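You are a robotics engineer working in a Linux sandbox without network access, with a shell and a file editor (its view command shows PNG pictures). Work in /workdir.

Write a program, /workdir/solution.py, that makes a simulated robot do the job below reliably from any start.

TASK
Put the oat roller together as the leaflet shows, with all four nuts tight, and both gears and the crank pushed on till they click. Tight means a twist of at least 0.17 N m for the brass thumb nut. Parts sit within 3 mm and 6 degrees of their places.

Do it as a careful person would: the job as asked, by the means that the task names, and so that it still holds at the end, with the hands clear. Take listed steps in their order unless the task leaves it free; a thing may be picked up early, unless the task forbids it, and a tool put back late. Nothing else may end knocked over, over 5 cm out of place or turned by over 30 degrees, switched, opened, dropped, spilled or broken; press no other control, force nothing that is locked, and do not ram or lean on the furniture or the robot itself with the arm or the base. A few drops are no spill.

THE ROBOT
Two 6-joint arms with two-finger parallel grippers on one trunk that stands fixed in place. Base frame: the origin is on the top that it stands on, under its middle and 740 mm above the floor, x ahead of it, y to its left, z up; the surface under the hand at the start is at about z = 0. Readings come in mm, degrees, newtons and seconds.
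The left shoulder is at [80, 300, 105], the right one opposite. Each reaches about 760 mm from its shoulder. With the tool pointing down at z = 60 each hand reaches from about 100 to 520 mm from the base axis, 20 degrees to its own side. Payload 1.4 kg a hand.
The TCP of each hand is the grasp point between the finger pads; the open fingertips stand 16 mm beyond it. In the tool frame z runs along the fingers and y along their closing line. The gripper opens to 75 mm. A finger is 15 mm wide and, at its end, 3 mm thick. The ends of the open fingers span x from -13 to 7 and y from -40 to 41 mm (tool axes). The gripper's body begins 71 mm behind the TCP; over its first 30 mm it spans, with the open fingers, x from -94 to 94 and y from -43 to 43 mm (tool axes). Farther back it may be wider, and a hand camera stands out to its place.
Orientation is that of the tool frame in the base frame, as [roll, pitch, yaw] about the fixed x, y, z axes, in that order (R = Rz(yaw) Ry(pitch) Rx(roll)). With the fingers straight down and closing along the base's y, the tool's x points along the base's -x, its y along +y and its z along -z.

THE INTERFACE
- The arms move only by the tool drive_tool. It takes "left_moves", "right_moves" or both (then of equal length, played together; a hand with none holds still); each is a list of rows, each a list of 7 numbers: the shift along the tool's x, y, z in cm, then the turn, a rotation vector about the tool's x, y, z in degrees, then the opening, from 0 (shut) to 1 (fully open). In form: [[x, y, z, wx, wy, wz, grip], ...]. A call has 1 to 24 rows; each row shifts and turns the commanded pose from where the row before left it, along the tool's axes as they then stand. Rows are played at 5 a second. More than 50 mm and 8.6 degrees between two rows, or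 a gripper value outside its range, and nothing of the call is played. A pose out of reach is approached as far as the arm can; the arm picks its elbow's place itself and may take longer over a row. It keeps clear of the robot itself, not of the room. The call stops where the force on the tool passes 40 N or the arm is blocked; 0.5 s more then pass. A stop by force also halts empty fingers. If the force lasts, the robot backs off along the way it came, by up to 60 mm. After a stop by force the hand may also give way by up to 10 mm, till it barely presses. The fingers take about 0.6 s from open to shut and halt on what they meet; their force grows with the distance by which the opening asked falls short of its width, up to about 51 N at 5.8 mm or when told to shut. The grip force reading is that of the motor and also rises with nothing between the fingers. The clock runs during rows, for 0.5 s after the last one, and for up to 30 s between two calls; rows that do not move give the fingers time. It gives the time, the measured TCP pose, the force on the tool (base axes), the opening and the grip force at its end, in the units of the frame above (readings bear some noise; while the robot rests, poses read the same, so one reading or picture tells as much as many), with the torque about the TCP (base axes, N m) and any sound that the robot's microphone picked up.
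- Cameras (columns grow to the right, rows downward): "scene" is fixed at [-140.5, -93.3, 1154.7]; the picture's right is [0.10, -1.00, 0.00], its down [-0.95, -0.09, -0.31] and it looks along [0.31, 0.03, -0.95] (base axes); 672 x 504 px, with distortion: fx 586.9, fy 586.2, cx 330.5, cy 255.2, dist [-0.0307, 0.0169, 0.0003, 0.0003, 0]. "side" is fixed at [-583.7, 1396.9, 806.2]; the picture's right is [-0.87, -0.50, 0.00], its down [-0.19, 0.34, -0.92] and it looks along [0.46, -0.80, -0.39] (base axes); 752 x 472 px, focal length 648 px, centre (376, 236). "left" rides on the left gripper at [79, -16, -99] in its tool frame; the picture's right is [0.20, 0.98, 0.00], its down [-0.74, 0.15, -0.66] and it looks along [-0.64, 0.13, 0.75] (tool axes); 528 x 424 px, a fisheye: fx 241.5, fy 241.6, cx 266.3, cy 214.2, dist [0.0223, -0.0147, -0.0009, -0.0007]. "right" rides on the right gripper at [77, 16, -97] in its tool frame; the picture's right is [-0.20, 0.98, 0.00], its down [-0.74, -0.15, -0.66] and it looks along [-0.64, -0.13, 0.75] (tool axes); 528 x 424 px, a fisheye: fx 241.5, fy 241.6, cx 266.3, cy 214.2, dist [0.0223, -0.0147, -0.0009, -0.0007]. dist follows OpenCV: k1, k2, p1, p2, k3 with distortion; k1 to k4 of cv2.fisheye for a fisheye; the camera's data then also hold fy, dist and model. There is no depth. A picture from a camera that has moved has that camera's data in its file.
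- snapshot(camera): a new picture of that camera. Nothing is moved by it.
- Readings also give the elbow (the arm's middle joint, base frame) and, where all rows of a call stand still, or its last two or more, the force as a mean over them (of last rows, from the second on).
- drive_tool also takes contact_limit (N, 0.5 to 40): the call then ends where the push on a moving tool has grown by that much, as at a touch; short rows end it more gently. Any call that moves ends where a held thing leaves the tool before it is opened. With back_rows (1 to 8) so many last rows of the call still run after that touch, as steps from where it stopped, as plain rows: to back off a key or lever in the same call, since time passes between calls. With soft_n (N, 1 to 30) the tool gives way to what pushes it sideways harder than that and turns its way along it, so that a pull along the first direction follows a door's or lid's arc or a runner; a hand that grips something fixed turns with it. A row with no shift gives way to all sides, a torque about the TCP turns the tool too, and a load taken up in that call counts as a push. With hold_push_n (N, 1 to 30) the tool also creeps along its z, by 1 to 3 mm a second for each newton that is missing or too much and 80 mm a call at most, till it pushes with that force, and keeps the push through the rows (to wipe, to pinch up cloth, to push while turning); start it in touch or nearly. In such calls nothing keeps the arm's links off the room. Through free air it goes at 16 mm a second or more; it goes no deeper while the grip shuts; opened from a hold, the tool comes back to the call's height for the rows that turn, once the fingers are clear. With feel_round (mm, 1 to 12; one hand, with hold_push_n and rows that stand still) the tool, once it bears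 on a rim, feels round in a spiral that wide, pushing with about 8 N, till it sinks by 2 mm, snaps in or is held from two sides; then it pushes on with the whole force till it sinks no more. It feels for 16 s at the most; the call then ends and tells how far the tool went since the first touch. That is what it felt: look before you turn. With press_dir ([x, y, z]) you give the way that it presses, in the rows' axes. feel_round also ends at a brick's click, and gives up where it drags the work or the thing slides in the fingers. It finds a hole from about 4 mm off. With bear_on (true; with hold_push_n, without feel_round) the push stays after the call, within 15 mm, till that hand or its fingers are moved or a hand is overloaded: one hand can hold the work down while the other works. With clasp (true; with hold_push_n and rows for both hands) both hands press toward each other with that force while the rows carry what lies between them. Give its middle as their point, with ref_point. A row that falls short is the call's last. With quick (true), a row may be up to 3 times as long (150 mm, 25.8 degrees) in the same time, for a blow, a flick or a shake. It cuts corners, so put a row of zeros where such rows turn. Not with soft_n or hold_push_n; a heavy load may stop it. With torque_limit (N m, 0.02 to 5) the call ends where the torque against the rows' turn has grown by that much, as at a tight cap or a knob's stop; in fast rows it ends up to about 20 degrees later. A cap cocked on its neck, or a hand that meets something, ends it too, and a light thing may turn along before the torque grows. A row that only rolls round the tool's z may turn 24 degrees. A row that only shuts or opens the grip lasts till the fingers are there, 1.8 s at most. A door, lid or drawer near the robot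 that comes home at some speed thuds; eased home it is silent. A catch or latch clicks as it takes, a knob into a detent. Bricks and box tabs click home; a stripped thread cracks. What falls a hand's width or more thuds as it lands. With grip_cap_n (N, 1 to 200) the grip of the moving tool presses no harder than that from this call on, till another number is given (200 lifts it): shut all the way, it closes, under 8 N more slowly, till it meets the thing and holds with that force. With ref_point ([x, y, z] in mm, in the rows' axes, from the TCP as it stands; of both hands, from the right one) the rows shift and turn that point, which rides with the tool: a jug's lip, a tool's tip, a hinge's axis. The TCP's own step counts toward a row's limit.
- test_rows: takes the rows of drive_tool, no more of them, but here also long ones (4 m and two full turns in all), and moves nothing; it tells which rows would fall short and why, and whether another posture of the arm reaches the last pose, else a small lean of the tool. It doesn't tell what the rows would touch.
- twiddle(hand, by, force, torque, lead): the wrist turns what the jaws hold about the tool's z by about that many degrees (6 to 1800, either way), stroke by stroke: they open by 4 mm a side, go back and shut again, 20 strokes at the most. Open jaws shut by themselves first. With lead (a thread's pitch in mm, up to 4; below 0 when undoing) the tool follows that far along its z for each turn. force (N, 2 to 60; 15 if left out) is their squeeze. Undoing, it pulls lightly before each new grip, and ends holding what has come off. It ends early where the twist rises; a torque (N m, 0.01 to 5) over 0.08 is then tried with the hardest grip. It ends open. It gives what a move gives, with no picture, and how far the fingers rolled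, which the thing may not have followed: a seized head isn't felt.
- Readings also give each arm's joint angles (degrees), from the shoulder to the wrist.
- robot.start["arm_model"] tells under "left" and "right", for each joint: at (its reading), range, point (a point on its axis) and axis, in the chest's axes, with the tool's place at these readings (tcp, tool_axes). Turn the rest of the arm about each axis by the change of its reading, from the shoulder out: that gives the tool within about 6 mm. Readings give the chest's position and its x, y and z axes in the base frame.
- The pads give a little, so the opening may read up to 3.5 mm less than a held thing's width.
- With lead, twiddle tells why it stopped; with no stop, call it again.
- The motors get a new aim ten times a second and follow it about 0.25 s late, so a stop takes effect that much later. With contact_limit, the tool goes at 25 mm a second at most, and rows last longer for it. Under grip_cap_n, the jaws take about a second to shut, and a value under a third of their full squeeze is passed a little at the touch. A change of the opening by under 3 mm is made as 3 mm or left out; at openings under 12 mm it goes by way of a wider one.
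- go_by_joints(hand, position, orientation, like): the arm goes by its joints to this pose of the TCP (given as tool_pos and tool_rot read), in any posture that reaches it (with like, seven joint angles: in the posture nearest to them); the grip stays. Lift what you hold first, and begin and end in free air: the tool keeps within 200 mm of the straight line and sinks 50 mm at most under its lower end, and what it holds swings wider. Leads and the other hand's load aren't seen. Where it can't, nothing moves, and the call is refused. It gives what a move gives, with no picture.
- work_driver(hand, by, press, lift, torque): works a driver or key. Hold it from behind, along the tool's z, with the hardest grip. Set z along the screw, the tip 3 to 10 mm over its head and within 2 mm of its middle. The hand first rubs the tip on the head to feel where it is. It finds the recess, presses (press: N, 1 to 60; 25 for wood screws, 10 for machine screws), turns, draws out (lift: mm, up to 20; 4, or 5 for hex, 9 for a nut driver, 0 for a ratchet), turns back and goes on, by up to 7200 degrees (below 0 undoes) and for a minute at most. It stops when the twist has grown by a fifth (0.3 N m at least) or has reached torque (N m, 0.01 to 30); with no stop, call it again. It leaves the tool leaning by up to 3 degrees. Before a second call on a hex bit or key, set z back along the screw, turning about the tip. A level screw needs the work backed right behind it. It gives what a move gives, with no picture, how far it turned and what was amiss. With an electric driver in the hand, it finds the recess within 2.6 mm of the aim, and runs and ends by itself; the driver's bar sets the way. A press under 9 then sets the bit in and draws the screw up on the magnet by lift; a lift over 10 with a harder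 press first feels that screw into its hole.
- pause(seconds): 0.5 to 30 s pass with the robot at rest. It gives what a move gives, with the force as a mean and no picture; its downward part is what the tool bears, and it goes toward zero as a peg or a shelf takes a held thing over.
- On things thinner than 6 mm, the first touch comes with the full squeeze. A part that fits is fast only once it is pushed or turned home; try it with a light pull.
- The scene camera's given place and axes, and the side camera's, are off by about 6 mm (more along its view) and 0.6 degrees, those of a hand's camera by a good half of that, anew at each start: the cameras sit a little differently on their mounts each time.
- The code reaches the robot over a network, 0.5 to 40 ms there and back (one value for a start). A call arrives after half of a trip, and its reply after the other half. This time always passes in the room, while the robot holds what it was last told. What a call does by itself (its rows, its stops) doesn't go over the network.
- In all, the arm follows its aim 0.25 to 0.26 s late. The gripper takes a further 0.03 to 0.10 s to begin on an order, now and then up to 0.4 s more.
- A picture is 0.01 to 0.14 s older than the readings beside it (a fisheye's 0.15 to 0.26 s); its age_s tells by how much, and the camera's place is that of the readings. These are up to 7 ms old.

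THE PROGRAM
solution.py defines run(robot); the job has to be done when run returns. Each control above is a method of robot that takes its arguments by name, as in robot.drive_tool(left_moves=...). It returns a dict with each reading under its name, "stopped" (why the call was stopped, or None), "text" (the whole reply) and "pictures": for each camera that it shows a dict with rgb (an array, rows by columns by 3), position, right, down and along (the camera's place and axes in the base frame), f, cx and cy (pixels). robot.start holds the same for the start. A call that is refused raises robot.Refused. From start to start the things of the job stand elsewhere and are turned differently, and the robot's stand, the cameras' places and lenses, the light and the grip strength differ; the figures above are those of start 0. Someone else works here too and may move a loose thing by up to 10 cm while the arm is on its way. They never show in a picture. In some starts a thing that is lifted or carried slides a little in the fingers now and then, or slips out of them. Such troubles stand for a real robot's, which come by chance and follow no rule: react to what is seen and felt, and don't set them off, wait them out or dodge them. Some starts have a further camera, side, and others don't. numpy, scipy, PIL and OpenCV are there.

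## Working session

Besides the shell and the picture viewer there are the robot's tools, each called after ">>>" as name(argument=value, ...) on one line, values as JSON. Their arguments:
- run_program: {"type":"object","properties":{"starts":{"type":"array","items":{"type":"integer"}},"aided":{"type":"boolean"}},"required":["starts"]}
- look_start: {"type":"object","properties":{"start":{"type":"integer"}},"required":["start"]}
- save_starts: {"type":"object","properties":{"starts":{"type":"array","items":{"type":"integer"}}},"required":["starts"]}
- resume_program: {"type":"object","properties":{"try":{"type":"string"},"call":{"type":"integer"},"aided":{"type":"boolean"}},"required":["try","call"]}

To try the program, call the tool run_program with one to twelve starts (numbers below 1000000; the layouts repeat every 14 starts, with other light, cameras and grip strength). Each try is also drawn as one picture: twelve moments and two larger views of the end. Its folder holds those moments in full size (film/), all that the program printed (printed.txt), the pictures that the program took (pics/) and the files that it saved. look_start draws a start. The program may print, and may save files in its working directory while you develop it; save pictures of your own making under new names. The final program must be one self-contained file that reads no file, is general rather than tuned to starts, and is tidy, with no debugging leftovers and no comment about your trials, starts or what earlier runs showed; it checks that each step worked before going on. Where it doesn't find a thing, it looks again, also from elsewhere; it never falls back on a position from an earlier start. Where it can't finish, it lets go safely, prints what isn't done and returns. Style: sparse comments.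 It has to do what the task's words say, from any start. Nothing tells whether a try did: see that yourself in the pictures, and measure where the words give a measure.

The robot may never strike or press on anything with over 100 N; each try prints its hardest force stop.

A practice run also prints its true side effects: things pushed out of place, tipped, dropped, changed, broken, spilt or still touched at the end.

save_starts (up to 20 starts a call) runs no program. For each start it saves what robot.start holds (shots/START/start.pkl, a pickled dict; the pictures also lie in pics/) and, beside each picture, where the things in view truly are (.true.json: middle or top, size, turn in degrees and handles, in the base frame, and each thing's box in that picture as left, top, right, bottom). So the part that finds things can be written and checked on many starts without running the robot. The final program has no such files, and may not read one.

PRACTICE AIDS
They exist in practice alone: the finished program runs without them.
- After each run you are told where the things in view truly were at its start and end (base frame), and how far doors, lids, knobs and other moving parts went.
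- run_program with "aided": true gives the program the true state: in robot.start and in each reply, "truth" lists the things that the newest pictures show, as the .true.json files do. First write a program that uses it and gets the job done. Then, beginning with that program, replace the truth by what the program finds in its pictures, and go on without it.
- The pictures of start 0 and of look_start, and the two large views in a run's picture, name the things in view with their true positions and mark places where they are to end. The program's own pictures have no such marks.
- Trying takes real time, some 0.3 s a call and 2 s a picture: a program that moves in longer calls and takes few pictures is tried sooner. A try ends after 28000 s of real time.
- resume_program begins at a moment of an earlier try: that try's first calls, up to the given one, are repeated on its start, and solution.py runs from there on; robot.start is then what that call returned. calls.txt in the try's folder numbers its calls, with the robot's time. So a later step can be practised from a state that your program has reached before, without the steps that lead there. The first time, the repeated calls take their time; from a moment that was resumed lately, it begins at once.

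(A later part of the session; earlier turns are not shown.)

```bash
cd /workdir; cat src/d_parts.py src/e_world.py
```

```text
# ---------------------------------------------------------------- the kit
# Kit frame: origin under the middle of the base, x along the rollers toward the gears, y toward the back stop.

PLATE, FRAME_TOP, BAR_TOP, STUD_TOP, SHAFT_Z = 20.0, 102.0, 112.0, 124.0, 96.5
STUD_X, STUD_Y, ROLLER_Y = 39.0, 42.0, 16.0
STUDS = [(a * STUD_X, b * STUD_Y) for a in (-1, 1) for b in (-1, 1)]


def add_walls(s, lo, hi, wall, paint):
    def ring(x, y, z):
        return [(-x, -y, z), (x, -y, z), (x, y, z), (-x, y, z)]
    loops = [(ring(x, y, z), ring(x - wall, y - wall, z)) for x, y, z in (lo, hi)]
    for k in range(4):
        s.loft(*[[out[k - 1], out[k], inner[k], inner[k - 1]] for out, inner in loops], paint)


@lru_cache(None)
def shape_of(kind):
    s = Shape(1.5 if kind in ('nut', 'white gear', 'brass gear') else 2.5)
    if kind == 'base':
        s.box((-85, 85), (-72, 72), (0, PLATE), 'dark').box((-26, 26), (59.5, 66), (PLATE, 30), 'dark')
        for at in STUDS:
            s.rod(2, PLATE, STUD_TOP, 2.9, 'steel', at)
    elif kind == 'frame':
        s.box((-7.9, 7.9), (-54, 54), (0, 71.5), 'green').box((7.9, 22), (-54, 54), (0, 6), 'green')
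        s.prism(0, -7.9, 7.9, [(-10.5, 71.5), (10.5, 71.5), (10.5, 80), (8.5, 82), (-8.5, 82), (-10.5, 80)], 'green')
        s.loft(*[[(x, -46, 6), (x, 46, 6), (x, 3, 58), (x, -3, 58)] for x in (7.9, 10.6)], 'green', False)
        for a in (-1, 1):
            s.prism(0, -7.9, 7.9, [(a * 21.5, 71.5), (a * 54, 71.5), (a * 54, 82), (a * 23.5, 82), (a * 21.5, 80)], 'green')
            s.hole(2, 82, 3.9, (0, a * STUD_Y))
    elif kind == 'bar':
        s.box((-8, 8), (-54, 54), (0, 9.8), 'steel').rod(2, 9.8, 21, 2.3, 'steel')
        s.hole(2, 9.8, 3.8, (0, -STUD_Y)).hole(2, 9.8, 3.8, (0, STUD_Y))
    elif kind == 'nut':
        s.rod(2, 4, 15, 11.75, 'brass').hole(2, 15, 3.1)
    elif kind == 'white gear':
        s.rod(2, 0, 12, 17.6, 'white').hole(2, 12, 3.8).hole(2, 0, 3.8)
    elif kind == 'brass gear':
        s.rod(2, 0, 12, 14.2, 'brass').hole(2, 12, 5).hole(2, 0, 5)
    elif kind == 'fluted roller':
        s.rod(0, -30, 30, 15.5, 'steel').rod(0, -46, -30, 4.9, 'steel').rod(0, 30, 72, 4.9, 'steel')
    elif kind == 'black roller':
        s.rod(0, -30, 30, 15.5, 'dark').rod(0, -46, -30, 4.9, 'steel').rod(0, 30, 48, 4.9, 'steel')
        s.rod(0, 48, 58.5, 4, 'steel')
    elif kind == 'crank':
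        s.rod(0, 0, 17, 10.8, 'green').hole(0, 0, 5).box((11.2, 17), (-6.5, 6.5), (-55, 0), 'green')
        s.rod(0, 11.2, 17, 6.5, 'green', (0, -55)).rod(0, 21, 58, 11, 'wood', (0, -55), rims=(False, False))
        s.rod(0, 58, 61, 11, 'wood', (0, -55), 8, rims=(False, True))
    elif kind == 'hopper':
        levels = [(30, 20.6, 0), (30, 20.6, 26), (54, 46, 66), (54, 46, 76)]
        for lo, hi in zip(levels, levels[1:]):
            add_walls(s, lo, hi, 3, 'white')
        for a in (-1, 1):
            s.box((a * 30, a * 47), (-20, 20), (0, 4.5), 'white').hole(2, 4.5, 3.6, (a * STUD_X, 0))
    elif kind == 'lid':
        s.box((-56, 56), (-48, 48), (6, 10.8), 'red').box((-49, 49), (-41, 41), (0, 6), 'red').rod(2, 15, 33, 12.5, 'red')
    elif kind == 'box':
        add_walls(s, (29, 58.4, 0), (29, 58.4, 40), 4.4, 'wood')
        s.box((-25, 25), (-55, 55), (0, 4), 'wood').rod(1, -77.5, -62.5, 9.4, 'red', (22, 0))
        s.rod(1, -62.5, -58.4, 5.5, 'red', (22, 0))
    elif kind == 'cradle':
        s.box((-50, 50), (-48, 48), (0, 4), 'wood')
        for x in ((-44, -34), (34, 44)):
            s.box(x, (-48, 48), (4, 20.5), 'wood')
            for y in ((-48, -37.4), (-22.6, 22.6), (37.4, 48)):
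                s.box(x, y, (20.5, 29.5), 'wood')
    elif kind == 'leaflet':
        s.step = 24
        s.prism(1, -213, 213, [(0, 0), (263, 152), (0, 152)], 'white')
    return s.done()


ROUND = ('nut', 'white gear', 'brass gear')
ROLLERS = ('fluted roller', 'black roller')
COUNT = {'base': 1, 'leaflet': 1, 'lid': 1, 'hopper': 1, 'frame': 2, 'box': 1, 'cradle': 1, 'crank': 1,
         'bar': 2, 'white gear': 1, 'brass gear': 1, 'nut': 4}
WEIGHT = {'frame': 4.0, 'bar': 1.3, 'fluted roller': 3.5, 'black roller': 3.5, 'hopper': 0.8, 'lid': 0.8,
          'box': 0.6, 'crank': 0.6}


# ---------------------------------------------------------------- the hand (tool frame)

FINGER = [(15.4, 5.5, -5, 0, 3.1, 3.1), (0, 5.7, -18.4, 0, 5.4, 5), (-30.6, 6.5, -46, 2, 14.5, 4), (-60, 6.1, -80, 3.6, 28, 15)]
FINGER_BULK = [(16, 7, -7, 0, 3.2, 3.2), (0, 7, -21, 0, 5.8, 5.8), (-31, 7.5, -49, 0, 15, 12), (-71, 8, -94, 0, 32, 30)]


def camera_mount(sign):
    R = np.array([[-sign * 0.2029, -0.7385, -0.6430], [0.9792, -sign * 0.1531, -sign * 0.1331], [0, -0.6566, 0.7542]])
    u, _, vt = np.linalg.svd(R)
    return pose(u @ vt, (79.0, sign * 16.4, -99.5))


def add_fingers(s, sections, opening):
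    for side in (-1, 1):
        loops = [[(x, side * (opening / 2 + y), z) for x, y in ((front, inner), (front, outer), (back, rear), (back, inner))]
                 for z, front, back, inner, outer, rear in sections]
        for a, b in zip(loops, loops[1:]):
            s.loft(a, b, 'dark', False)
            s.marks += [s._along(p, q) for p, q in zip(a, b)]
        s.marks += [s._along(loops[0][k], loops[0][k - 1]) for k in range(4)]
    s.lines = s.marks[:1]


@lru_cache(64)
def finger_shape(opening):
    s = Shape(1.5)
    add_fingers(s, FINGER, opening)
    return s.done()


@lru_cache(256)
def hand_shape(opening, sign=None):
    """The room that the hand takes; with sign, that arm's camera is included."""
    s = Shape(12)
    add_fingers(s, FINGER_BULK, opening)
    half = max(45, opening / 2 + 32)
    s.box((-94, 8), (-half, half), (-84, -62), 'dark').box((-88, 0), (-48, 48), (-100, -84), 'dark')
    s.rod(2, -200, -100, 33, 'dark', (-44, 0))
    if sign:
        y = sign * 16.4
        s.box((60, 99), (y - 17, y + 17), (-120, -82), 'dark').box((-20, 70), sorted((-sign * 8, y + sign * 7)), (-124, -96), 'dark')
    return s.done()


# ---------------------------------------------------------------- what is known: one Kalman filter for arms, cameras and things

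def spread(turn_deg, shift_mm):
    return np.r_[np.radians(np.broadcast_to(turn_deg, 3)), np.broadcast_to(shift_mm, 3)].astype(float)


class Thing:
    """A rigid thing; rel is its pose on its parent (a hand, another thing, or the table if None)."""

    def __init__(self, world, kind, rel):
        self.kind, self.shape = kind, shape_of(kind)
        self.at = world.add(np.ones(6))
        self.rel, self.parent = rel, None
        self.fitted = self.lost = False
        self.match = None

    @property
    def pose(self):
        return self.rel if self.parent is None else self.parent.pose @ self.rel

    @property
    def middle(self):
        return apply(self.pose, self.shape.middle)

    def jacobian(self, size):
        J = np.zeros((6, size)) if self.parent is None else adjoint(inv(self.rel)) @ self.parent.jacobian(size)
        J[:, self.at] += np.eye(6)
        return J

    def save(self):
        return self.rel

    def correct(self, saved, dx):
        self.rel = nudge(saved, dx[self.at])


class Track:
    """The edges of one shape that a picture should show."""

    def __init__(self, view, thing, Z, blockers):
        self.view, self.thing, self.shape = view, thing, thing.shape
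        eye = inv(Z)[:3, 3]
        P = self.shape.edges(eye)
        Pc = apply(Z, P)
        shown = np.flatnonzero(view.inside(Pc, view.lens.project(Pc)))
        for shape, B, swell in [(self.shape, Z, -0.25)] + blockers:
            if len(shown):
                I = inv(B)
                shown = shown[~shape.hides(I[:3, 3], apply(I, Pc[shown]), swell)]
        self.shown = shown
        self.slop = np.zeros(6)
        if len(shown):
            self.lay(Z)

    def lay(self, Z):
        self.Z = Z
        self.P = self.shape.edges(inv(Z)[:3, 3])[self.shown]
        self.uv, self.n, g, length = self.view.trace(apply(Z, self.P), self.shape.along[self.shown] @ Z[:3, :3].T)
        g = g @ Z[:3, :3]
        self.J = np.c_[np.cross(self.P, g), g]
        self.share = np.minimum(length * self.shape.step / 3, 1)

    def measure(self, Z, reach):
        self.lay(Z)
        self.offset, self.strength = self.view.peaks(self.uv, self.n, reach)

    def normal_equations(self, change, blur):
        offset, w = associate(self.offset, self.strength, self.J @ change, blur)
        self.hit = w * (np.abs(offset - self.J @ change) < 1.0)
        w = w * self.share / (0.3 + 0.4 * blur * blur)
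        return self.J.T @ (self.J * w[:, None]), self.J.T @ (w * offset)

    @property
    def quality(self):
        return float(np.minimum(self.hit * 1.6, 1) @ self.share / self.share.sum())

    def slide(self, limit, rng):
        """A sample of the edge points: pixels, doubled normal angles, and how the pixels move with the pose."""
        i = rng.permutation(len(self.P))[:limit]
        J = np.stack([self.view.lens.project(apply(nudge(self.Z, e), self.P[i])) - self.uv[i] for e in np.eye(6) * 1e-3], -1)
        n = self.n[i]
        return self.uv[i], np.c_[n[:, 0] ** 2 - n[:, 1] ** 2, 2 * n[:, 0] * n[:, 1]] * self.share[i, None], J * 1e3


class FingerTrack(Track):
    """The outline of the dark fingers against whatever lies behind them."""

    def __init__(self, view, hand, Z):
        self.view, self.thing, self.shape = view, hand, finger_shape(round(hand.opening, 1))
        self.shown, self.slop = np.arange(len(self.shape.point)), np.zeros(6)
        self.lay(Z)
        eye, d = inv(Z)[:3, 3], unit(self.J[:, 3:])
        a, b = (self.shape.hides(eye, eye + (self.P + k * d - eye) * 3, 0) for k in (0.7, -0.7))
        self.shown = np.flatnonzero((a != b) & (self.uv[:, 1] < 270))
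        self.outward = np.where(a, -1, 1)[self.shown, None, None]
        self.lay(Z)

    def measure(self, Z, reach):
        super().measure(Z, reach)
        n, grey = self.n[:, None], self.view.soft.mean(2)
        inner, outer = (lookup(grey, self.uv[:, None] + self.offset[..., None] * n + k * self.outward * n) for k in (-2, 2))
        self.strength = self.strength * (outer > 1.3 * inner)


def root(S):
    values, vectors = np.linalg.eigh(S)
    return vectors * np.sqrt(np.maximum(values, 0))


def search(view, uv, angle, J, rng, count=3000):
    """The best few of the unit-normal draws g that move the edge pixels uv by J g."""
    def score(G, blur):
        field = lookup(view.field(blur), uv + np.einsum('nij,mj->mni', J, G, optimize=True))
        return np.einsum('mni,ni->m', field, angle) / np.abs(angle).sum() - 0.003 * np.sum(G * G, 1)

    metric = np.einsum('nij,nik->jk', J, J) / len(J)
    G = rng.normal(size=(count, J.shape[2])) * 1.3
    G = G[np.argsort(-score(G, 2.5))[:200]]
    found = []
    while len(G) and len(found) < 5:
        g = G[0]
        G = G[np.einsum('mj,jk,mk->m', G - g, metric, G - g) > 9]
        for size, blur in ((2.0, 2.5), (1.2, 1.2), (0.8, 1.2), (0.5, 1.2)):
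            tries = g + rng.normal(size=(150, len(g))) @ root(inv(metric / size ** 2 + 4 * np.eye(len(g)))).T
            tries[0] = g
            scores = score(tries, blur)
            g = tries[scores.argmax()]
        found.append((scores.max(), g))
    return max(found, key=lambda f: f[0])[1]


class World:
    MODEL_ERROR = spread(0.12, 0.15)

    def __init__(self):
        self.P = np.zeros((0, 0))
        self.things, self.hands, self.eyes = [], [], []
        self.rng = np.random.default_rng(1)

    def add(self, sd):
        start = len(self.P)
        self.P = block_diag(self.P, np.diag(np.square(sd)))
        return slice(start, len(self.P))

    def of(self, *kinds):
        return [t for t in self.things if t.kind in kinds]

    def put(self, thing, rel, parent, sd, axes=None):
        """Sets a thing's pose anew; sd is along the axes of the pose `axes` (given in the thing's frame)."""
        thing.rel, thing.parent, thing.lost = rel, parent, False
        self.P[thing.at, :] = self.P[:, thing.at] = 0
        self.loosen(thing, sd, axes)

    def loosen(self, thing, sd, axes=None):
        A = np.eye(6) if axes is None else adjoint(axes)
        self.P[thing.at, thing.at] += A @ np.diag(np.square(sd)) @ A.T

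    def hand_over(self, thing, parent):
        """Lets a thing ride on another parent from now on."""
        J, T = thing.jacobian(len(self.P)), thing.pose
        thing.parent, thing.rel = parent, T if parent is None else inv(parent.pose) @ T
        if parent is not None:
            J = J - adjoint(inv(thing.rel)) @ parent.jacobian(len(self.P))
        self.P[thing.at, :] = J @ self.P
        self.P[:, thing.at] = self.P @ J.T

    def pin(self, thing, rel, sd, axes=None):
        """Takes in that a thing must be at rel on its parent, to within sd."""
        A = np.eye(6) if axes is None else adjoint(axes)
        S = self.P[thing.at, thing.at] + A @ np.diag(np.square(sd)) @ A.T
        gain = self.P[:, thing.at] @ inv(S)
        self.correct([(x, x.save()) for x in self.things + self.eyes], gain @ twist_of(inv(thing.rel) @ rel))
        self.P -= gain @ S @ gain.T

    def put_on_table(self, thing, T, mm, deg):
        deg = 0.01 if thing.kind in ROUND and abs(T[2, 2]) > 0.9 else deg
        self.put(thing, T, None, spread((0.05, 0.05, deg), (mm, mm, 0.08)), pose(T[:3, :3].T, thing.shape.middle))

    def blockers(self, eye, skip):
        I = inv(eye.camera)
        out = [(t.shape, I @ t.pose, 0.6) for t in self.things if t is not skip and not t.lost]
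        return out + [(hand_shape(round(h.opening)), I @ h.pose, 0.5 if h is eye else 12) for h in self.hands]

    def tracks(self, view, eye, things):
        I = inv(eye.camera)
        out = []
        for t in things:
            if not t.lost and t.kind != 'leaflet' and np.linalg.norm(apply(I, t.middle)) < eye.sight:
                track = Track(view, t, I @ t.pose, self.blockers(eye, t))
                if len(track.shown) > 10 and track.share.sum() > 8:
                    out.append(track)
        return out

    def linearise(self, eye, tracks):
        size, I = len(self.P), inv(eye.camera)
        Jc = eye.camera_jacobian(size)
        Zs = [I @ t.thing.pose for t in tracks]
        return Zs, np.vstack([t.thing.jacobian(size) - adjoint(inv(Z)) @ Jc for t, Z in zip(tracks, Zs)])

    def solve(self, eye, tracks, state, schedule):
        """Iterated update; state holds the saved estimate and the correction so far."""
        saved, dx = state
        R = block_diag(*[adjoint(shift(*t.shape.middle)) @ np.diag(self.MODEL_ERROR ** 2)
                         @ adjoint(shift(*t.shape.middle)).T for t in tracks])
        for reach, blur in schedule:
            Zs, A = self.linearise(eye, tracks)
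            S = A @ self.P @ A.T + R
            for t, Z in zip(tracks, Zs):
                t.measure(nudge(Z, t.slop), reach)
            y = y0 = A @ dx + np.concatenate([t.slop for t in tracks])
            for _ in range(3):
                H, b = zip(*[t.normal_equations(d, blur) for t, d in zip(tracks, (y - y0).reshape(-1, 6))])
                H = block_diag(*H)
                gain = inv(np.eye(len(S)) + H @ S)
                u = gain @ (np.concatenate(b) + H @ y0)
                y = S @ u
            dx[:] = self.P @ A.T @ u
            for t, slop in zip(tracks, (R @ u).reshape(-1, 6)):
                t.slop = slop
            self.correct(saved, dx)
        B = self.P @ A.T
        return B @ gain @ H @ B.T

    def correct(self, saved, dx):
        for item, value in saved:
            item.correct(value, dx)

    def seek(self, view, eye, tracks, state, P):
        """A coarse search over what the covariance P leaves open; True if that was more than a pixel or two."""
        A = self.linearise(eye, tracks)[1]
        parts = [t.slide(max(25, 300 // len(tracks)), self.rng) for t in tracks]
        L = root(P)
        J = np.concatenate([p[2] @ a for p, a in zip(parts, np.split(A @ L, len(tracks)))])
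        _, sizes, ways = np.linalg.svd(J.reshape(-1, len(L)) / np.sqrt(len(J)), full_matrices=False)
        if sizes[0] < 1.3:
            return False
        ways = ways[:6].T
        g = search(view, np.vstack([p[0] for p in parts]), np.vstack([p[1] for p in parts]), J @ ways, self.rng)
        state[1][:] += L @ ways @ g
        self.correct(*state)
        return True

    def observe(self, eye, view, things=None, fingers=False):
        """Updates everything from one picture; each thing's match says how well it showed (None: not in view)."""
        things = self.things if things is None else things
        state = [(x, x.save()) for x in self.things + self.eyes], np.zeros(len(self.P))
        own = np.zeros(len(self.P), bool)
        for t in self.things:
            t.match, own[t.at] = None, True
        tracks = self.tracks(view, eye, things)
        fixed = [t for t in tracks if t.thing.parent is not eye]
        if fixed:
            P = self.P - self.P[:, own] @ np.linalg.solve(self.P[np.ix_(own, own)] + 1e-10 * np.eye(own.sum()), self.P[own])
            if self.seek(view, eye, fixed, state, P if eye.settled else self.P):
                tracks = self.tracks(view, eye, things)
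        sought = False
        for t in tracks:
            at, P = t.thing.at, np.zeros_like(self.P)
            P[at, at] = self.P[at, at]
            if eye.settled or t.thing.parent is eye:
                sought |= self.seek(view, eye, [t], state, P)
        if sought:
            tracks = self.tracks(view, eye, things)
        extra = [FingerTrack(view, eye, inv(eye.camera) @ eye.pose)] if fingers else []
        if not tracks + extra:
            return []
        wide = [(12, 6), (9, 4), (7, 3)] if not eye.settled else []
        self.solve(eye, tracks + extra, state, wide + [(5, 2), (4, 1.3), (3, 0.9)])
        for t in tracks:
            t.thing.match = t.quality
        good = [t for t in tracks if t.quality > 0.38] + [t for t in extra if t.quality > 0.5]
        if good:
            self.P -= self.solve(eye, good, state, [(3, 0.9), (3, 0.7)])
            self.P = (self.P + self.P.T) / 2
        else:
            self.correct(state[0], 0 * state[1])
        return tracks + extra


class FixedEye:
    sight, settled = 3000.0, False

    def __init__(self, world, pic):
        self.camera = camera_pose(pic)
        self.at = world.add(spread(0.6, (5, 5, 12)))
        world.eyes.append(self)

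    def camera_jacobian(self, size):
        J = np.zeros((6, size))
        J[:, self.at] = np.eye(6)
        return J

    def save(self):
        return self.camera

    def correct(self, saved, dx):
        self.camera = nudge(saved, dx[self.at])


class ArmModel:
    """Where an arm truly is for given readings: the errors of its mount, its joints and its camera."""
    CAMERA, STAND, ZERO, SAG, GAIN, PLAY = (slice(6 * i, 6 * i + 6) for i in range(6))
    PLAY_SD = np.array([0.05, 0.05, 0.05, 0.1, 0.1, 0.1])
    MID = np.array([0, 10, 100, 60, 90, 0])
    MASSES = ((1, (0, 0, 132), 12), (2, (-50, 0, 120), 10), (3, (-40, 0, 50), 4.5), (4, (0, 0, 30), 4), (5, (14, 0, 71), 6))
    sight = 520.0

    def __init__(self, world, side):
        self.world, self.side, self.chain = world, side, Chain(side)
        self.mount = camera_mount(self.chain.sign)
        self.error = np.zeros(36)
        self.at = world.add(np.r_[spread(0.3, (2, 2, 5)), spread((0.8, 0.8, 0.01), (8, 8, 4)), 1, 1, 1, 3, 3, 3,
                                  0, 0.08, 0.08, 0.5, 0.7, 0.7, np.full(6, 0.3), self.PLAY_SD])
        self.q = self.seen_at = self.MID
        self.opening, self.load, self.looks = 75.0, 0.0, 0
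        world.hands.append(self)
        world.eyes.append(self)

    @property
    def settled(self):
        return self.looks > 1

    def torques(self, q):
        F = self.chain.frames(q)
        masses = [(k, apply(F[k], p), w) for k, p, w in self.MASSES + ((5, TCP_FROM_WRIST, self.load),)]
        out = []
        for j, a in enumerate(self.chain.axes(F)):
            m = sum(w * (p - F[j][..., :3, 3]) for k, p, w in masses if k >= j) / 1000
            out.append(m[..., 0] * a[..., 1] - m[..., 1] * a[..., 0])
        return np.stack(out, -1)

    def stand(self, e):
        foot = shift(*self.chain.foot[:2])
        return nudge(foot, e[self.STAND]) @ inv(foot)

    def joint_error(self, q, e, torques):
        return e[self.ZERO] + e[self.SAG] * torques + e[self.GAIN] * (q - self.MID) / 100 + e[self.PLAY]

    def links(self, q):
        F = self.chain.frames(q + self.joint_error(q, self.error, self.torques(q)))
        return [self.stand(self.error) @ f for f in F]

    def tool_at(self, q):
        return self.links(q)[-1] @ shift(*TCP_FROM_WRIST)

    def joints_for(self, T, exact=True):
        """The readings at which the tool is truly at T, and their least margin to a limit."""
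        true, margin = self.chain.inverse(inv(self.stand(self.error)) @ T)
        q = true - self.joint_error(true, self.error, 0)
        q = true - self.joint_error(q, self.error, self.torques(q) if exact else np.array([0, 6, 5, 0.3, 0, 0]))
        inner = np.minimum(q - Q_LOW, Q_HIGH - q).min(-1)
        return q, np.where(true[..., 2] < STRAIGHT + 0.01, margin, np.minimum(inner, np.minimum(q[..., 2], true[..., 2]) - STRAIGHT - 8))

    @property
    def pose(self):
        key = self.q.tobytes() + self.error.tobytes() + bytes([int(10 * self.load)])
        if self.__dict__.get('key') != key:
            self.key, self.tool, self.slopes = key, self.tool_at(self.q), None
        return self.tool

    @property
    def camera(self):
        return self.pose @ nudge(self.mount, self.error[self.CAMERA])

    def jacobian(self, size):
        I = inv(self.pose)
        if self.slopes is None:
            torques = self.torques(self.q)
            true, stand = self.q + self.joint_error(self.q, self.error, torques), self.stand(self.error)
            D = I @ stand @ self.chain.forward(true + 1e-3 * np.eye(6))
            J = np.stack([D[:, 2, 1], D[:, 0, 2], D[:, 1, 0], *D[:, :3, 3].T]) * 1e3
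            foot = adjoint(I @ stand @ shift(*self.chain.foot[:2]))
            self.slopes = np.hstack([np.zeros((6, 6)), foot, J, J * torques, J * (self.q - self.MID) / 100, J])
        out = np.zeros((6, size))
        out[:, self.at] = self.slopes
        return out

    def camera_jacobian(self, size):
        J = adjoint(inv(self.camera) @ self.pose) @ self.jacobian(size)
        J[:, self.at.start:self.at.start + 6] += np.eye(6)
        return J

    def forget_play(self, keep):
        at, P = slice(self.at.stop - 6, self.at.stop), self.world.P
        self.error[self.PLAY] *= keep
        P[at, :] *= keep
        P[:, at] *= keep
        P[at, at] += np.diag(self.PLAY_SD ** 2 * (1 - keep * keep))

    def save(self):
        return self.error.copy()

    def correct(self, saved, dx):
        self.error = saved + dx[self.at]
```

```bash
cd /workdir; cat src/g_plan.py src/h_arm.py
```

```text
# ---------------------------------------------------------------- keeping clear

def beads(a, b, radius, count):
    return np.c_[np.linspace(a, b, count), np.full(count, radius)]


LINK_BALLS = ((1, beads((0, 0, 130), (0, 0, 225), 38, 3)), (2, beads((0, 0, 0), (-50, 0, 10), 52, 2)),
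              (2, beads((-60, 0, 50), (-60, 0, 245), 38, 6)), (3, beads((0, 0, 0), (0, 0, 74), 42, 3)),
              (3, beads((-55, 0, 74), (-55, 0, 74), 42, 1)))
FIXED_BALLS = np.vstack([beads((0, 0, 5), (0, 0, 25), 48, 2), beads((0, 0, 65), (0, 0, 65), 38, 1),
                         beads((0, 0, 75), (-165, 0, 600), 28, 22), beads((-70, 0, 560), (-110, 0, 780), 80, 4)]
                        + [beads((60, y, 10), (75, y, 110), 52, 4) for y in (-300, 300)])
FOOT_PLATES = np.array([(x, s * y, 4) for s in (-1, 1) for x in range(22, 103, 8) for y in range(200, 401, 8)], float)


def arm_balls(arm, q, hand=True):
    """Centres (..., n, 3) and radii (n) of the spheres round an arm and what it holds."""
    F = arm.links(q)
    sets = [(F[k], balls) for k, balls in LINK_BALLS]
    if hand:
        tool = F[5] @ shift(*TCP_FROM_WRIST)
        sets.append((tool, hand_shape(5 * int(np.ceil(arm.grip / 5)), arm.chain.sign).balls))
        sets += [(tool @ t.rel, t.shape.balls) for t in arm.world.things if t.parent is arm]
    return np.concatenate([apply(T, b[:, :3]) for T, b in sets], -2), np.concatenate([b[:, 3] for _, b in sets])


class Room:
    """Everything that one arm must keep clear of. `extra` holds (shape, pose) pairs that are not there yet."""

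    def __init__(self, arm, skip=(), extra=(), alone=False, slack=0.0):
        self.arm, self.slack, world = arm, slack, arm.world
        solids = [(t.shape, t.pose) for t in world.things if t not in skip and not t.lost and t.parent is not arm]
        P = np.vstack([FOOT_PLATES] + [apply(T, shape.skin[0]) for shape, T in solids + list(extra)])
        self.points = P[P[:, 2] > 2]
        self.tree = cKDTree(self.points)
        others = [] if alone else [np.column_stack(arm_balls(h, h.q)) for h in world.hands if h is not arm]
        self.balls = np.vstack([FIXED_BALLS] + [b + [0, 0, 0, 12] for b in others])
        self.walls = [inv(t.pose)[0] - [0, 0, 0, 230] for t in world.of('leaflet')]

    def ball_gaps(self, q, hand=True):
        C, r = arm_balls(self.arm, q, hand)
        d = np.minimum(self.tree.query(C, distance_upper_bound=75)[0], C[..., 2])
        for wall in self.walls:
            d = np.minimum(d, -(C @ wall[:3] + wall[3]))
        flat = C.reshape(-1, 3)
        near = self.balls[cKDTree(flat).query(self.balls[:, :3])[0] < self.balls[:, 3] + 75]
        if len(near):
            d = np.minimum(d, (cdist(flat, near[:, :3]) - near[:, 3]).min(1).reshape(d.shape))
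        for k in range(4):
            d[..., 13:] = np.minimum(d[..., 13:], np.linalg.norm(C[..., 13:, :] - C[..., k, None, :], axis=-1) - r[k] - 8)
        return np.minimum(d - r, 20)

    def hand_gap(self, T, opening):
        """The least room (mm) round the hand at T; its body counts as nearer than its fingers."""
        shape, I = hand_shape(round(opening), self.arm.chain.sign), inv(T)
        extra = np.where(np.arange(len(shape.solids)) < 6, 0.0, 4.0)
        corners = apply(T, shape.hull)
        gaps = [corners[:, 2].min() - 4 * (shape.hull[corners[:, 2].argmin(), 2] < -20), 12.0]
        P = apply(I, self.points[np.all((self.points > corners.min(0) - 14) & (self.points < corners.max(0) + 14), 1)])
        P = P[np.all((P > shape.hull.min(0) - 14) & (P < shape.hull.max(0) + 14), 1)]
        if len(P):
            gaps.append((shape.depth(P) - extra).min())
        own = np.column_stack(arm_balls(self.arm, self.arm.joints_for(T, False)[0], False))[:4]
        balls, covers = np.vstack([self.balls, own]), shape.balls
        gaps.append((cdist(apply(I, balls[:, :3]), covers[:, :3]) - balls[:, 3:] - covers[:, 3]).min())
        gaps += [-(corners @ wall[:3] + wall[3]).max() for wall in self.walls]
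        return min(gaps)

    def crowding(self, poses, opening):
        """A cost for passing through these tool poses; infinite if something is in the way."""
        room, least = 12.0, 1 - self.slack
        for T in poses:
            room = min(room, self.hand_gap(T, opening))
            if room < least:
                return np.inf
        room = min(room, self.ball_gaps(self.arm.joints_for(poses, False)[0], False).min())
        return 4 / (max(room, 1) + 1) - 0.3 + max(1 - room, 0) if room >= least else np.inf

    def best(self, paths, costs, opening, patience=60):
        """Of some paths (n, k, 4, 4) of the tool, the cheapest one that can be followed: (cost, index)."""
        costs = costs + strain(self.arm, paths, self.slack).max(1)
        found = (np.inf, None)
        for i in np.argsort(costs)[:patience]:
            if costs[i] >= found[0] - 0.1:
                break
            cost = costs[i] + self.crowding(paths[i], opening)
            if cost < found[0]:
                found = (cost, i)
        return found

    def raised(self, q, lift, pull):
        """The posture q with the wrist lifted and drawn toward a middle distance."""
        foot = self.arm.chain.foot
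        w = self.arm.chain.frames(q)[3][:3, 3] - foot
        r = w[0] * np.cos(np.radians(q[0])) + w[1] * np.sin(np.radians(self.arm.chain.sign * q[0])) - 20
        w = np.array([r + pull * (210 - r), w[2] + lift])
        d, fore = np.clip(np.linalg.norm(w), 150, 505), np.hypot(*FORE)
        elbow = np.arccos((d * d - UPPER ** 2 - fore ** 2) / (2 * UPPER * fore))
        shoulder = np.degrees(np.arctan2(*w) - np.arctan2(fore * np.sin(elbow), UPPER + fore * np.cos(elbow)))
        elbow = np.degrees(elbow) + STRAIGHT
        return np.clip([q[0], shoulder, elbow, q[1:4].sum() - shoulder - elbow, q[4], q[5]], Q_LOW + 4, Q_HIGH - 4)

    def route(self, a, b):
        """Joint waypoints from a to b that keep clear, or None."""
        ends = self.ball_gaps(np.array([a, b]))
        places = arm_balls(self.arm, np.array([a, b]))[0]

        def shortfall(Q, margin):
            C = arm_balls(self.arm, Q)[0]
            need = [gaps - 2 + 0.2 * np.maximum(np.linalg.norm(C - c, axis=-1) - 45, 0) for gaps, c in zip(ends, places)]
            return np.max(np.minimum(np.minimum(*need), margin) - self.ball_gaps(Q))

        def clear(p, q, margin):
            key = p.tobytes(), q.tobytes(), margin
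            if key not in tried:
                Q = np.linspace(p, q, int(span(p, q) / 14) + 2)
                tried[key] = all(shortfall(part, margin) <= 0 for part in (Q[2::5], Q) if len(part))
            return tried[key]

        def span(p, q):
            return np.abs(p - q) @ [6.5, 6, 5, 3.5, 2.5, 1.8]

        def exits(q):
            back, margin = self.arm.chain.inverse(self.arm.chain.forward(q) @ shift(z=-50))
            lifted = [self.raised(q, lift, pull) for lift in (40, 90, 150, 230) for pull in (0, 0.35, 1)]
            return [q] + lifted + [back] * int(margin > 2)

        tried, rng, ups = {}, np.random.default_rng(0), (exits(a), exits(b))
        ways = [[a, p, q, b] for p, q in product(*ups)]
        for _ in range(200):
            p, q = (up[rng.integers(len(up))] for up in ups)
            between = p + rng.random(6) * (q - p) + rng.normal(size=6) * [8, 0, 0, 25, 25, 25]
            ways.append([a, p, self.raised(between, rng.uniform(0, 150), rng.random()), q, b])
        ways.sort(key=lambda w: sum(map(span, w, w[1:])) + 1000 * len(w))
        for margin, way in product((16, 6), ways):
            if all(clear(p, q, margin) for p, q in sorted(zip(way, way[1:]), key=lambda leg: span(*leg))):
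                return np.array(way)
        return None


def strain(arm, poses, slack=0.0):
    """A cost for tool poses near the joints' limits; infinite beyond them."""
    margin = arm.joints_for(poses, False)[1]
    return np.where(margin > 3 - slack, 8 / np.maximum(margin, 2.5), np.inf)


# ---------------------------------------------------------------- ways to hold things

class Grip:
    def __init__(self, tool, centre, width, cost):
        self.tool, self.centre, self.width, self.cost = tool, np.array(centre, float), width, cost

    def opening(self, spare):
        return max(self.width + 2 * spare, 13)


def grips(centre, closing, width, leans, depth, cost=0.0, flips=(0, 180)):
    """Grips from above (along the thing's -z), the contact `depth` beyond the TCP."""
    anchor = pose(np.array([np.cross(closing, (0, 0, -1)), closing, (0, 0, -1)]).T, centre)
    return [Grip(anchor @ rz(flip) @ ry(lean) @ shift(z=-depth), centre, width, cost + (lean / 55) ** 2)
            for flip in flips for lean in leans]


@lru_cache(None)
def grips_of(kind):
    X, Y, leans = (1, 0, 0), (0, 1, 0), (-55, -47, -40, -30, -15, 0, 15, 30, 45)
    out = []
    if kind == 'frame':
        for y, z in ((-38, 68), (-26, 66), (0, 71), (26, 66), (38, 68)):
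            out += grips((0, y, z), X, 15.8, leans, 7.5, abs(y) / 30)
    elif kind == 'box':
        out = grips((0, -70.5, 22), X, 18.8, leans, 7) + grips((0, -74.5, 23), X, 18.8, leans, 9, 0.5)
    elif kind in ROLLERS:
        for x, (depth, cost) in product((-8, 0, 8), ((8, 0), (12.5, 0.6))):
            out += grips((x, 0, 0), Y, 31, leans, depth, cost + abs(x) / 30)
        out += grips((0, 0, 12), X, 60, (-15, 0, 15), 12, 0.8) + grips((0, 0, 13.5), X, 60, (-45, -38, -28, 28), 13.5, 1.0)
    elif kind == 'bar':
        for az in range(0, 180, 15):
            out += grips((0, 0, 16.5), rz(az)[:3, 0], 4.8, (-15, 0, 15), 11.8, 0, (0,))
            out += grips((0, 0, 18), rz(az)[:3, 0], 4.8, (-45, -38, -28, 28), 13, 0.2, (0,))
    elif kind == 'nut':
        out = grips((0, 0, 9.5), X, 23.5, leans[3:-1], 10, 0, (0,)) + grips((0, 0, 11), X, 23.5, leans, 13, 0.3, (0,))
    elif kind in ROUND:
        width = 35 if kind == 'white gear' else 27.5
        out = grips((0, 0, 7.5), X, width, leans[3:-1], 12, 0, (0,)) + grips((0, 0, 9), X, width, leans, 13.5, 0.3, (0,))
    elif kind == 'crank':
        lying = [grips((14, -z, 0), X, 6, leans, 10, z / 50) for z in (24, 32)] + [grips((40, -55, 0), Y, 22, leans, 9, 1)]
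        for g, side in product(sum(lying, []), (90, -90)):
            turned = rx(90) if side > 0 else rx(90) @ ry(180) @ shift(-2 * g.centre[0])
            out.append(Grip(turned @ g.tool, apply(turned, g.centre), g.width, g.cost))
    elif kind == 'hopper':
        for k in (-20, 0, 20):
            out += grips((k, 44.5, 71.5), Y, 3, leans, 11.5, abs(k) / 30) + grips((52.5, k, 71.5), X, 3, leans, 11.5, 0.2 + abs(k) / 30)
    elif kind == 'lid':
        for az in range(0, 180, 15):
            out += grips((0, 0, 24), rz(az)[:3, 0], 25, leans, 8, 0, (0,))
    elif kind == 'base':
        for at, az in product(STUDS, range(0, 360, 30)):
            out += grips((*at, 100), rz(az)[:3, 0], 5.8, (-60, -45, -30, -15, 0), 2, 0, (0,))
    own = shape_of(kind).skin[0]
    return [g for g in out if hand_shape(round(g.width + 1.6)).depth(apply(inv(g.tool), own)).min() > 0.1]


@lru_cache(None)
def symmetries(kind):
    if kind in ROLLERS:
        return rx(np.arange(0, 360, 10.0))
    return rz(np.arange(0, 360, 15.0 if kind in ROUND else 180.0 if kind in ('bar', 'hopper', 'lid') else 360.0))


# ---------------------------------------------------------------- moving an arm

UP = np.array([0.0, 0.0, 1.0])
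STIFFNESS = np.array([300, 440, 400, 11, 14.5, 11]) * np.pi / 180


class Trouble(Exception):
    """A step did not work; it may be tried again."""


class Arm(ArmModel):
    """`aim` is the commanded pose as far as it is known, `target` the readings it should lead to."""

    def __init__(self, robot, world, side):
        super().__init__(world, side)
        self.robot, self.heard = robot, ''
        self.read(robot.start)
        self.target, self.aim, self.grip = self.q, self.chain.forward(self.q), self.opening
        self.push = None

    def read(self, reply):
        R = Rotation.from_euler('xyz', reply[self.side + '_tool_rot'], degrees=True).as_matrix()
        self.q = self.chain.inverse(pose(R, reply[self.side + '_tool_pos']))[0]
        self.opening, self.squeeze = reply[self.side + '_opening'], reply[self.side + '_finger_force']
        self.force = np.array(reply.get(self.side + '_mean force', reply[self.side + '_force']), float)
        self.torque = np.array(reply[self.side + '_wrist_torque'], float)
        self.stopped = reply.get('stopped')
        self.heard += reply.get('text', '').lower()
        self.note(reply)  #D

    @property
    def held(self):
        return next((t for t in self.world.things if t.parent is self), None)

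    def give(self, q, push=None):
        """How far the soft joints must be aimed beyond q to carry the load and put a (point, force) on it."""
        loads = [push] if push else []
        if self.held and self.load:
            loads.append((apply(self.held.rel, self.held.shape.middle), self.load * UP))
        return sum((self.chain.effort(q, *load) for load in loads), np.zeros(np.shape(q))) / STIFFNESS

    def resync(self):
        self.target, self.push = self.q, None
        self.aim = self.chain.forward(self.q + self.give(self.q))

    def play(self, aims, grips, **options):
        rows, stride = [], 3 if options.get('quick') else 1
        for B, grip in zip(aims, grips):
            d, a = gap(self.aim, B)
            count, A = int(max(d / 48, a / 8.3) / stride) + 1, self.aim
            for k in range(count):
                C = blend(A, B, (k + 1) / count)
                step, self.aim = twist_of(inv(self.aim) @ C), C
                rows.append([*map(float, step[3:] / 10), *map(float, np.degrees(step[:3])), min(grip, 75) / 75])
        self.grip = grips[-1]
        calls = -(-len(rows) // 24)
        for k in range(calls):
            part = rows[k * len(rows) // calls:(k + 1) * len(rows) // calls]
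            reply = self.robot.drive_tool(**{self.side + '_moves': part}, **options)
            self.read(reply)
            if self.stopped or 'out of reach' in reply['text']:
                self.stopped = self.stopped or 'out of reach'
                self.resync()
                return False
        return True

    def follow(self, way, pace=35, trust=0.5, push=None, grip=None, rest=2, **options):
        """Goes through joint waypoints; in free air, `trust` of the remaining error is learnt."""
        way = [self.target, *way]
        Q = np.vstack([np.linspace(a, b, int(np.abs(a - b).max()) + 2) for a, b in zip(way, way[1:])])
        share = np.linspace(0, 1, len(Q))[:, None]
        Q = Q + share * self.give(Q, push) + (1 - share) * self.give(Q, self.push)
        T = self.chain.forward(Q)
        turns = np.degrees(np.linalg.norm(log_rot(np.swapaxes(T[:-1, :3, :3], 1, 2) @ T[1:, :3, :3]), axis=1))
        time = np.cumsum(np.r_[0, np.maximum(np.linalg.norm(np.diff(T[:, :3, 3], axis=0), axis=1) / pace,
                                             turns / (20 if options.get('quick') else min(7.5, pace / 2))) + 1e-9])
        count = int(time[-1] + 1 + 1.2 * (time[-1] > 1))
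        speed = np.minimum(np.minimum(np.arange(count), np.arange(count)[::-1]) + 1, 2.0)
        at = np.cumsum(speed) / speed.sum() * time[-1]
        aims = self.chain.forward(np.stack([np.interp(at, time, joint) for joint in Q.T], -1))
        aims = [*aims, *[aims[-1]] * rest]
        self.target, self.push = way[-1], push
        if not self.play(aims, [self.grip if grip is None else grip] * len(aims), **options):
            return False
        self.aim = blend(self.aim, self.chain.forward(self.q + self.give(self.q, push)), trust)
        return True

    def line(self, T, pace=12, **options):
        A = self.tool_at(self.target)
        count = int(max(gap(A, T)) / 5) + 1
        Q, margin = self.joints_for(np.array([blend(A, T, (k + 1) / count) for k in range(count)]))
        if margin.min() < -3:
            raise Trouble('a pose is out of reach')
        return self.follow(np.clip(Q, Q_LOW - 1, Q_HIGH + 1), pace, **options)

    def settle(self, T, point, free=UP, within=0.35):
        """Brings a point of the tool frame to where T has it; along `free` a larger error is let pass."""
        for _ in range(5):
            error = apply(self.pose, point) - apply(T, point)
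            if np.linalg.norm(error - 0.65 * free * (error @ free)) < within and gap(self.pose, T)[1] < 0.5:
                break
            self.line(T, trust=0.6)
        log('settle', np.round(error, 2))  #D

    def travel(self, q, grip=None):
        self.grip = max(self.grip, grip or 0)
        way = Room(self).route(self.target, q)
        if way is None:
            raise Trouble('no clear way for the %s arm' % self.side)
        if not self.follow(way[1:], 32 if self.held else 42, grip=grip):
            raise Trouble('the %s arm was stopped on its way: %s' % (self.side, self.stopped))

    def fingers(self, opening, **options):
        return self.play([self.aim] * 2, [opening] * 2, **options)

    def look(self, things=None):
        self.view = View(self.robot.snapshot(camera=self.side)['pictures'][self.side])
        self.forget_play(np.exp(-np.abs(self.q - self.seen_at).max() / 15))
        self.seen_at = self.q
        before = self.camera  #D
        tracks = self.world.observe(self, self.view, things, self.held is None and self.opening > 12)
        self.looks += any(t.thing.match > 0.38 for t in tracks if t.thing in self.world.things)
        self.drawn(tracks, before)  #D
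```

```bash
cd /workdir; cat src/i_job.py
```

```text
# ---------------------------------------------------------------- carrying things

TIP = np.array([0.0, 0.0, 15.5])


class Place:
    """Where a thing is to go: it comes in against `out` and first meets its seat `entry` before the goal."""

    def __init__(self, goal, out=UP, entry=0.0, turns=None, push=0.0):
        self.goal, self.out, self.entry, self.turns, self.push = goal, out, entry, turns, push

    def at(self, distance, goal=None):
        return moved(self.goal if goal is None else goal, self.out * distance)

    def goals(self, kind):
        return self.goal @ (symmetries(kind) if self.turns is None else self.turns)

    def paths(self, G):
        return np.stack([G, self.at(self.entry / 2, G), G @ shift(z=-18), G @ shift(z=-36), self.at(self.entry + 16, G)], -3)


def pick_paths(G):
    return np.stack([G, G @ shift(z=-18), G @ shift(z=-42), moved(G, 22 * UP)], -3)


def slant(paths):
    """A cost for a tilted closing line; infinite where the hand would dip into the table."""
    low = apply(paths[:, 0], hand_shape(20, 1.0).hull)[..., 2].min(-1)
    return np.where(low > -4, 0.6 * paths[:, 0, 2, 1] ** 2, np.inf)


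def wrench(room, poses, force):
    """A cost for what a push with the fingertips asks of the soft wrist."""
    arm = room.arm
    torque = np.abs(arm.chain.effort(arm.joints_for(poses, False)[0], TIP, force)[..., 3:]).max(-1)
    return np.where(torque < 3 + room.slack / 5, torque ** 2 / 2, np.inf)


class Choices:
    """What each grip would cost one arm at one end of a carry; the exact cost is worked out on demand."""

    def __init__(self, room, grips, paths, spares, costs=0.0):
        self.room, self.grips, self.paths, self.spares, self.known = room, grips, paths, spares, {}
        self.costs = costs + slant(paths.reshape(-1, *paths.shape[2:])).reshape(paths.shape[:2])
        self.bound = (self.costs + strain(room.arm, paths, room.slack).max(-1)).min(1)

    def exact(self, i):
        """Cost, index of the path, and the room to leave beside each finger."""
        if i not in self.known:
            for k, spare in enumerate(self.spares):
                cost, j = self.room.best(self.paths[i], self.costs[i], self.grips[i].opening(spare))
                self.known[i] = cost + k, j, spare
                if j is not None:
                    break
        return self.known[i]

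    def some(self, count):
        """Indices of workable grips, spread over the cheaper ones."""
        order = [i for i in np.argsort(self.bound + [g.cost for g in self.grips]) if self.bound[i] < np.inf]
        return list(islice((i for i in order if self.exact(i)[0] < np.inf), count))


def pick_choices(room, kind, T, grips):
    tools = np.array([g.tool for g in grips])[:, None]
    return Choices(room, grips, pick_paths(T @ symmetries(kind) @ tools), (6, 3))


def place_choices(room, kind, place, grips):
    goals = place.goals(kind)
    G = goals @ np.array([g.tool for g in grips])[:, None]
    costs = wrench(room, G, -place.push * place.out) if place.push else 0.0
    return Choices(room, grips, place.paths(G), (3.5, 2), costs + 2 * (kind == 'crank') * (1 - goals[:, 2, 2]))


def cheapest(first, second):
    """The grip that serves both ends of a carry best: (cost, index)."""
    own = np.array([g.cost for g in first.grips])
    bound, found = own + first.bound + second.bound, (np.inf, None)
    for i in np.argsort(bound):
        if bound[i] >= found[0] - 0.3:
            break
        cost = own[i] + second.exact(i)[0]
        if cost + first.bound[i] < found[0] and cost + first.exact(i)[0] < found[0]:
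            found = cost + first.exact(i)[0], i
    return found


class Hands:
    """Picking up and putting down."""

    def __init__(self, robot):
        self.robot, self.world = robot, World()
        self.arms = [Arm(robot, self.world, side) for side in ('left', 'right')]

    def park(self, arm, yaws=(-20, -50, 10, -80, 40)):
        for yaw in yaws:
            q = np.array([yaw, -28, 95, 55, 90, 0.0])
            if np.abs(arm.target - q).max() < 1 or Room(arm).ball_gaps(q[None]).min() > 15:
                return arm.travel(q) if np.abs(arm.target - q).max() >= 1 else None

    def clear_for(self, arm):
        for other in self.arms:
            if other is not arm:
                self.park(other)

    def sight(self, arm, thing):
        arm.look()
        if (thing.match or 0) < 0.38:
            raise Trouble('the %s is not where it was' % thing.kind)

    def pick(self, arm, thing, choices, i):
        _, j, spare = choices.exact(i)
        grip, turn = choices.grips[i], symmetries(thing.kind)[j]
        tool, centre = turn @ grip.tool, apply(turn, grip.centre)
        contact = apply(inv(tool), centre)
        log('PICK', thing.kind, arm.side, np.round(thing.pose[:3, 3]), 'tool z', np.round((thing.pose @ tool)[:3, 2], 2), 'x', np.round((thing.pose @ tool)[:3, 0], 2), 'centre', grip.centre, 'cost', grip.cost, choices.exact(i))  #D
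        self.clear_for(arm)
        arm.travel(arm.joints_for(thing.pose @ tool @ shift(z=-42))[0], grip.opening(spare))
        self.world.loosen(thing, spread((0, 0, 1), (1, 1, 0)), pose(thing.pose[:3, :3].T, thing.shape.middle))
        self.sight(arm, thing)
        arm.line(thing.pose @ tool @ shift(z=-18))
        self.sight(arm, thing)
        arm.line(thing.pose @ tool, 8)
        arm.settle(thing.pose @ tool, contact, within=0.6)
        self.world.hand_over(thing, arm)
        arm.fingers(0)
        arm.grip, lying = 0, thing.pose
        log('closed', arm.opening, 'for', grip.width, 'rel', np.round(twist_of(inv(tool) @ inv(thing.rel)) * [57.3, 57.3, 57.3, 1, 1, 1], 1))  #D
        if not grip.width - 4.5 < arm.opening < grip.width + 2.5 or arm.opening < 0.8:
            self.let_go(arm, grip.opening(spare), None)
            raise Trouble('the grip on the %s failed' % thing.kind)
        axes = pose(tool[:3, :3], centre)
        self.world.loosen(thing, spread((1.5, 0.5, 1.5), (0.4, 1.5, 0.4)), axes)
        self.world.pin(thing, inv(tool), spread((0.5, 20, 0.5), (20, 0.2, 20)), axes)
        arm.load, arm.hold = WEIGHT.get(thing.kind, 0.3), Grip(tool, centre, grip.width, grip.cost)
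        arm.line(moved(arm.pose, 22 * UP), 8, rest=2)
        self.check_hold(arm, 1.0)

    def check_hold(self, arm, slip):
        thing = arm.held
        self.world.loosen(thing, slip * spread((0.4, 1.5, 0.8), (1, 0.1, 1)), pose(arm.hold.tool[:3, :3], arm.hold.centre))
        arm.look()
        log('in hand', np.round(twist_of(inv(arm.hold.tool) @ inv(thing.rel)) * [57.3, 57.3, 57.3, 1, 1, 1], 1), thing.match, 'F', arm.force, arm.torque)  #D

    def let_go(self, arm, opening, parent):
        thing = arm.held
        self.world.hand_over(thing, parent)
        arm.load = 0.0
        arm.target = arm.q
        arm.play([arm.chain.forward(arm.q)] * 3, [arm.grip, opening, opening])
        self.world.loosen(thing, spread(0.7, 0.7))
        arm.line(arm.pose @ shift(z=-36), 8)

    def carry(self, arm, place):
        """Brings the held thing to just before its place; returns the goal chosen and the room beside the fingers."""
        thing = arm.held
        grip = Grip(inv(thing.rel), arm.hold.centre, arm.hold.width, 0)
        cost, j, spare = place_choices(Room(arm, alone=True, slack=2.5), thing.kind, place, [grip]).exact(0)
        if j is None:
            raise Trouble('the %s cannot be put in place as it is held' % thing.kind)
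        turn = inv(place.goal) @ place.goals(thing.kind)[j]
        log('CARRY', thing.kind, cost, 'tool z', np.round((place.goal @ turn @ grip.tool)[:3, 2], 2))  #D
        arm.travel(arm.joints_for(place.at(place.entry + 16) @ turn @ grip.tool)[0])
        self.check_hold(arm, 1.5)
        return turn, spare

    def set_down(self, arm, T):
        thing, place = arm.held, Place(T)
        turn, spare = self.carry(arm, place)
        arm.line(place.at(-1.5) @ turn @ inv(thing.rel), 4, trust=0)
        self.let_go(arm, arm.hold.opening(spare), None)
        self.world.put_on_table(thing, T @ turn, 2, 3)
        arm.look()

    def insert(self, arm, locate, bite=5):
        """Feeds the held thing into the place that `locate` gives from what is known; True once it has entered."""
        thing = arm.held
        turn, spare = self.carry(arm, locate())
        for offset in ((0, 0), (0, 0), (1, 0), (-0.5, 0.9), (-0.5, -0.9), (0.9, 1.6), (-1.8, 0), (0.9, -1.6)):
            for _ in range(2):
                place = locate()
                T = place.at(place.entry + 3) @ turn @ inv(thing.rel)
                arm.line(T, 6)
                arm.look()
                place = locate()
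                if gap(T @ thing.rel, place.at(place.entry + 3) @ turn)[0] < 1.5:
                    break
            side = unit(np.cross(place.out, (0.1, 1, 0.1)))
            aside = offset[0] * side + offset[1] * np.cross(place.out, side)
            T = moved(place.at(place.entry + 2.5), aside) @ turn @ inv(thing.rel)
            arm.line(T)
            arm.settle(T, thing.rel[:3, 3], place.out)
            before = arm.force
            depth = min(bite, place.entry)
            arm.line(moved(T, -place.out * (2.5 + depth)), 1.5, trust=0, rest=2)
            left = (thing.pose[:3, 3] - place.goal[:3, 3]) @ place.out
            log('bite', offset, 'left', round(left, 1), 'of', place.entry, 'F', arm.force - before, arm.torque, 'off', np.round(twist_of(inv(place.goal @ turn) @ thing.pose) * [57.3, 57.3, 57.3, 1, 1, 1], 1))  #D
            if left < place.entry - depth + 1.8 and (arm.force - before) @ place.out < 5:
                return turn, spare
            arm.line(T, 3, trust=0)
        raise Trouble('the %s does not go in' % thing.kind)

    def slide(self, arm, place, turn, end=0.0, aside=0.0):
        """Slides the held thing on until it is `end` from its goal, freeing it where it catches; returns the way left."""
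        thing = arm.held
        side = unit(np.cross(place.out, (0.1, 1, 0.1)))
        for k in range(6):
            def tool(distance):
                wander = 1.2 * min(k, 1) * rotvec(2.4 * k * place.out) @ side
                return moved(place.at(distance), aside + wander) @ turn @ inv(thing.rel)
            if k:
                arm.line(tool(min(left + 2.5, place.entry - 2)), 3, trust=0)
            arm.line(tool(end - 1.5), 5, trust=0, contact_limit=6 + k)
            left = (thing.pose[:3, 3] - place.goal[:3, 3]) @ place.out
            log('slide', k, 'F', arm.force, arm.torque, 'off', self.off(thing, place, turn), arm.stopped)  #D
            if left < end + 1.6:
                break
        return left - end

    def off(self, thing, place, turn):  #D
        return np.round(twist_of(inv(place.goal @ turn) @ thing.pose) * [57.3, 57.3, 57.3, 1, 1, 1], 1)  #D

    def poke_choice(self, spot, out, force, opening=0):
        """The arm and tool pose best suited to press on a spot with the fingertips."""
        side = unit(np.cross(out, (0.1, 1, 0.1)))
        frame = pose(np.array([np.cross(side, -out), side, -out]).T, spot)
        round_about = rz(np.arange(0, 360, 30.0))
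        G = (frame @ round_about[:, None, None] @ ry(np.array([0, 12, 24, 36, 48.0]))[:, None] @ round_about).reshape(-1, 4, 4) @ shift(*-TIP)
        tips = hand_shape(opening).hull
        G = moved(G, -((apply(G, tips[tips[:, 2] > 15]) - spot) @ out).min(1)[:, None] * out)
        paths = np.stack([moved(G, d * out) for d in (3, 14, 30)], 1)
        found = []
        for arm in self.arms:
            room = Room(arm, alone=True)
            cost, i = room.best(paths, wrench(room, G, -force * out) + 3 * (1 + G[:, :3, 2] @ out), opening)
            if i is not None:
                found.append((cost, arm, G[i]))
        if not found:
            raise Trouble('a spot to be pressed is out of reach')
        return min(found, key=lambda f: f[0])[1:]

    def poke(self, thing, spot, out, force, opening=0):
        """Brings the fingertips just before a spot on a thing (in its frame); returns the arm and its pose on the thing."""
        arm, G = self.poke_choice(apply(thing.pose, spot), out, force, opening)
        tool = inv(thing.pose) @ G
        log('POKE', thing.kind, arm.side, np.round(G[:3, 2], 2))  #D
        self.clear_for(arm)
        arm.travel(arm.joints_for(moved(G, 30 * out))[0], opening)
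        arm.look()
        arm.line(moved(thing.pose @ tool, 3 * out))
        return arm, tool
```

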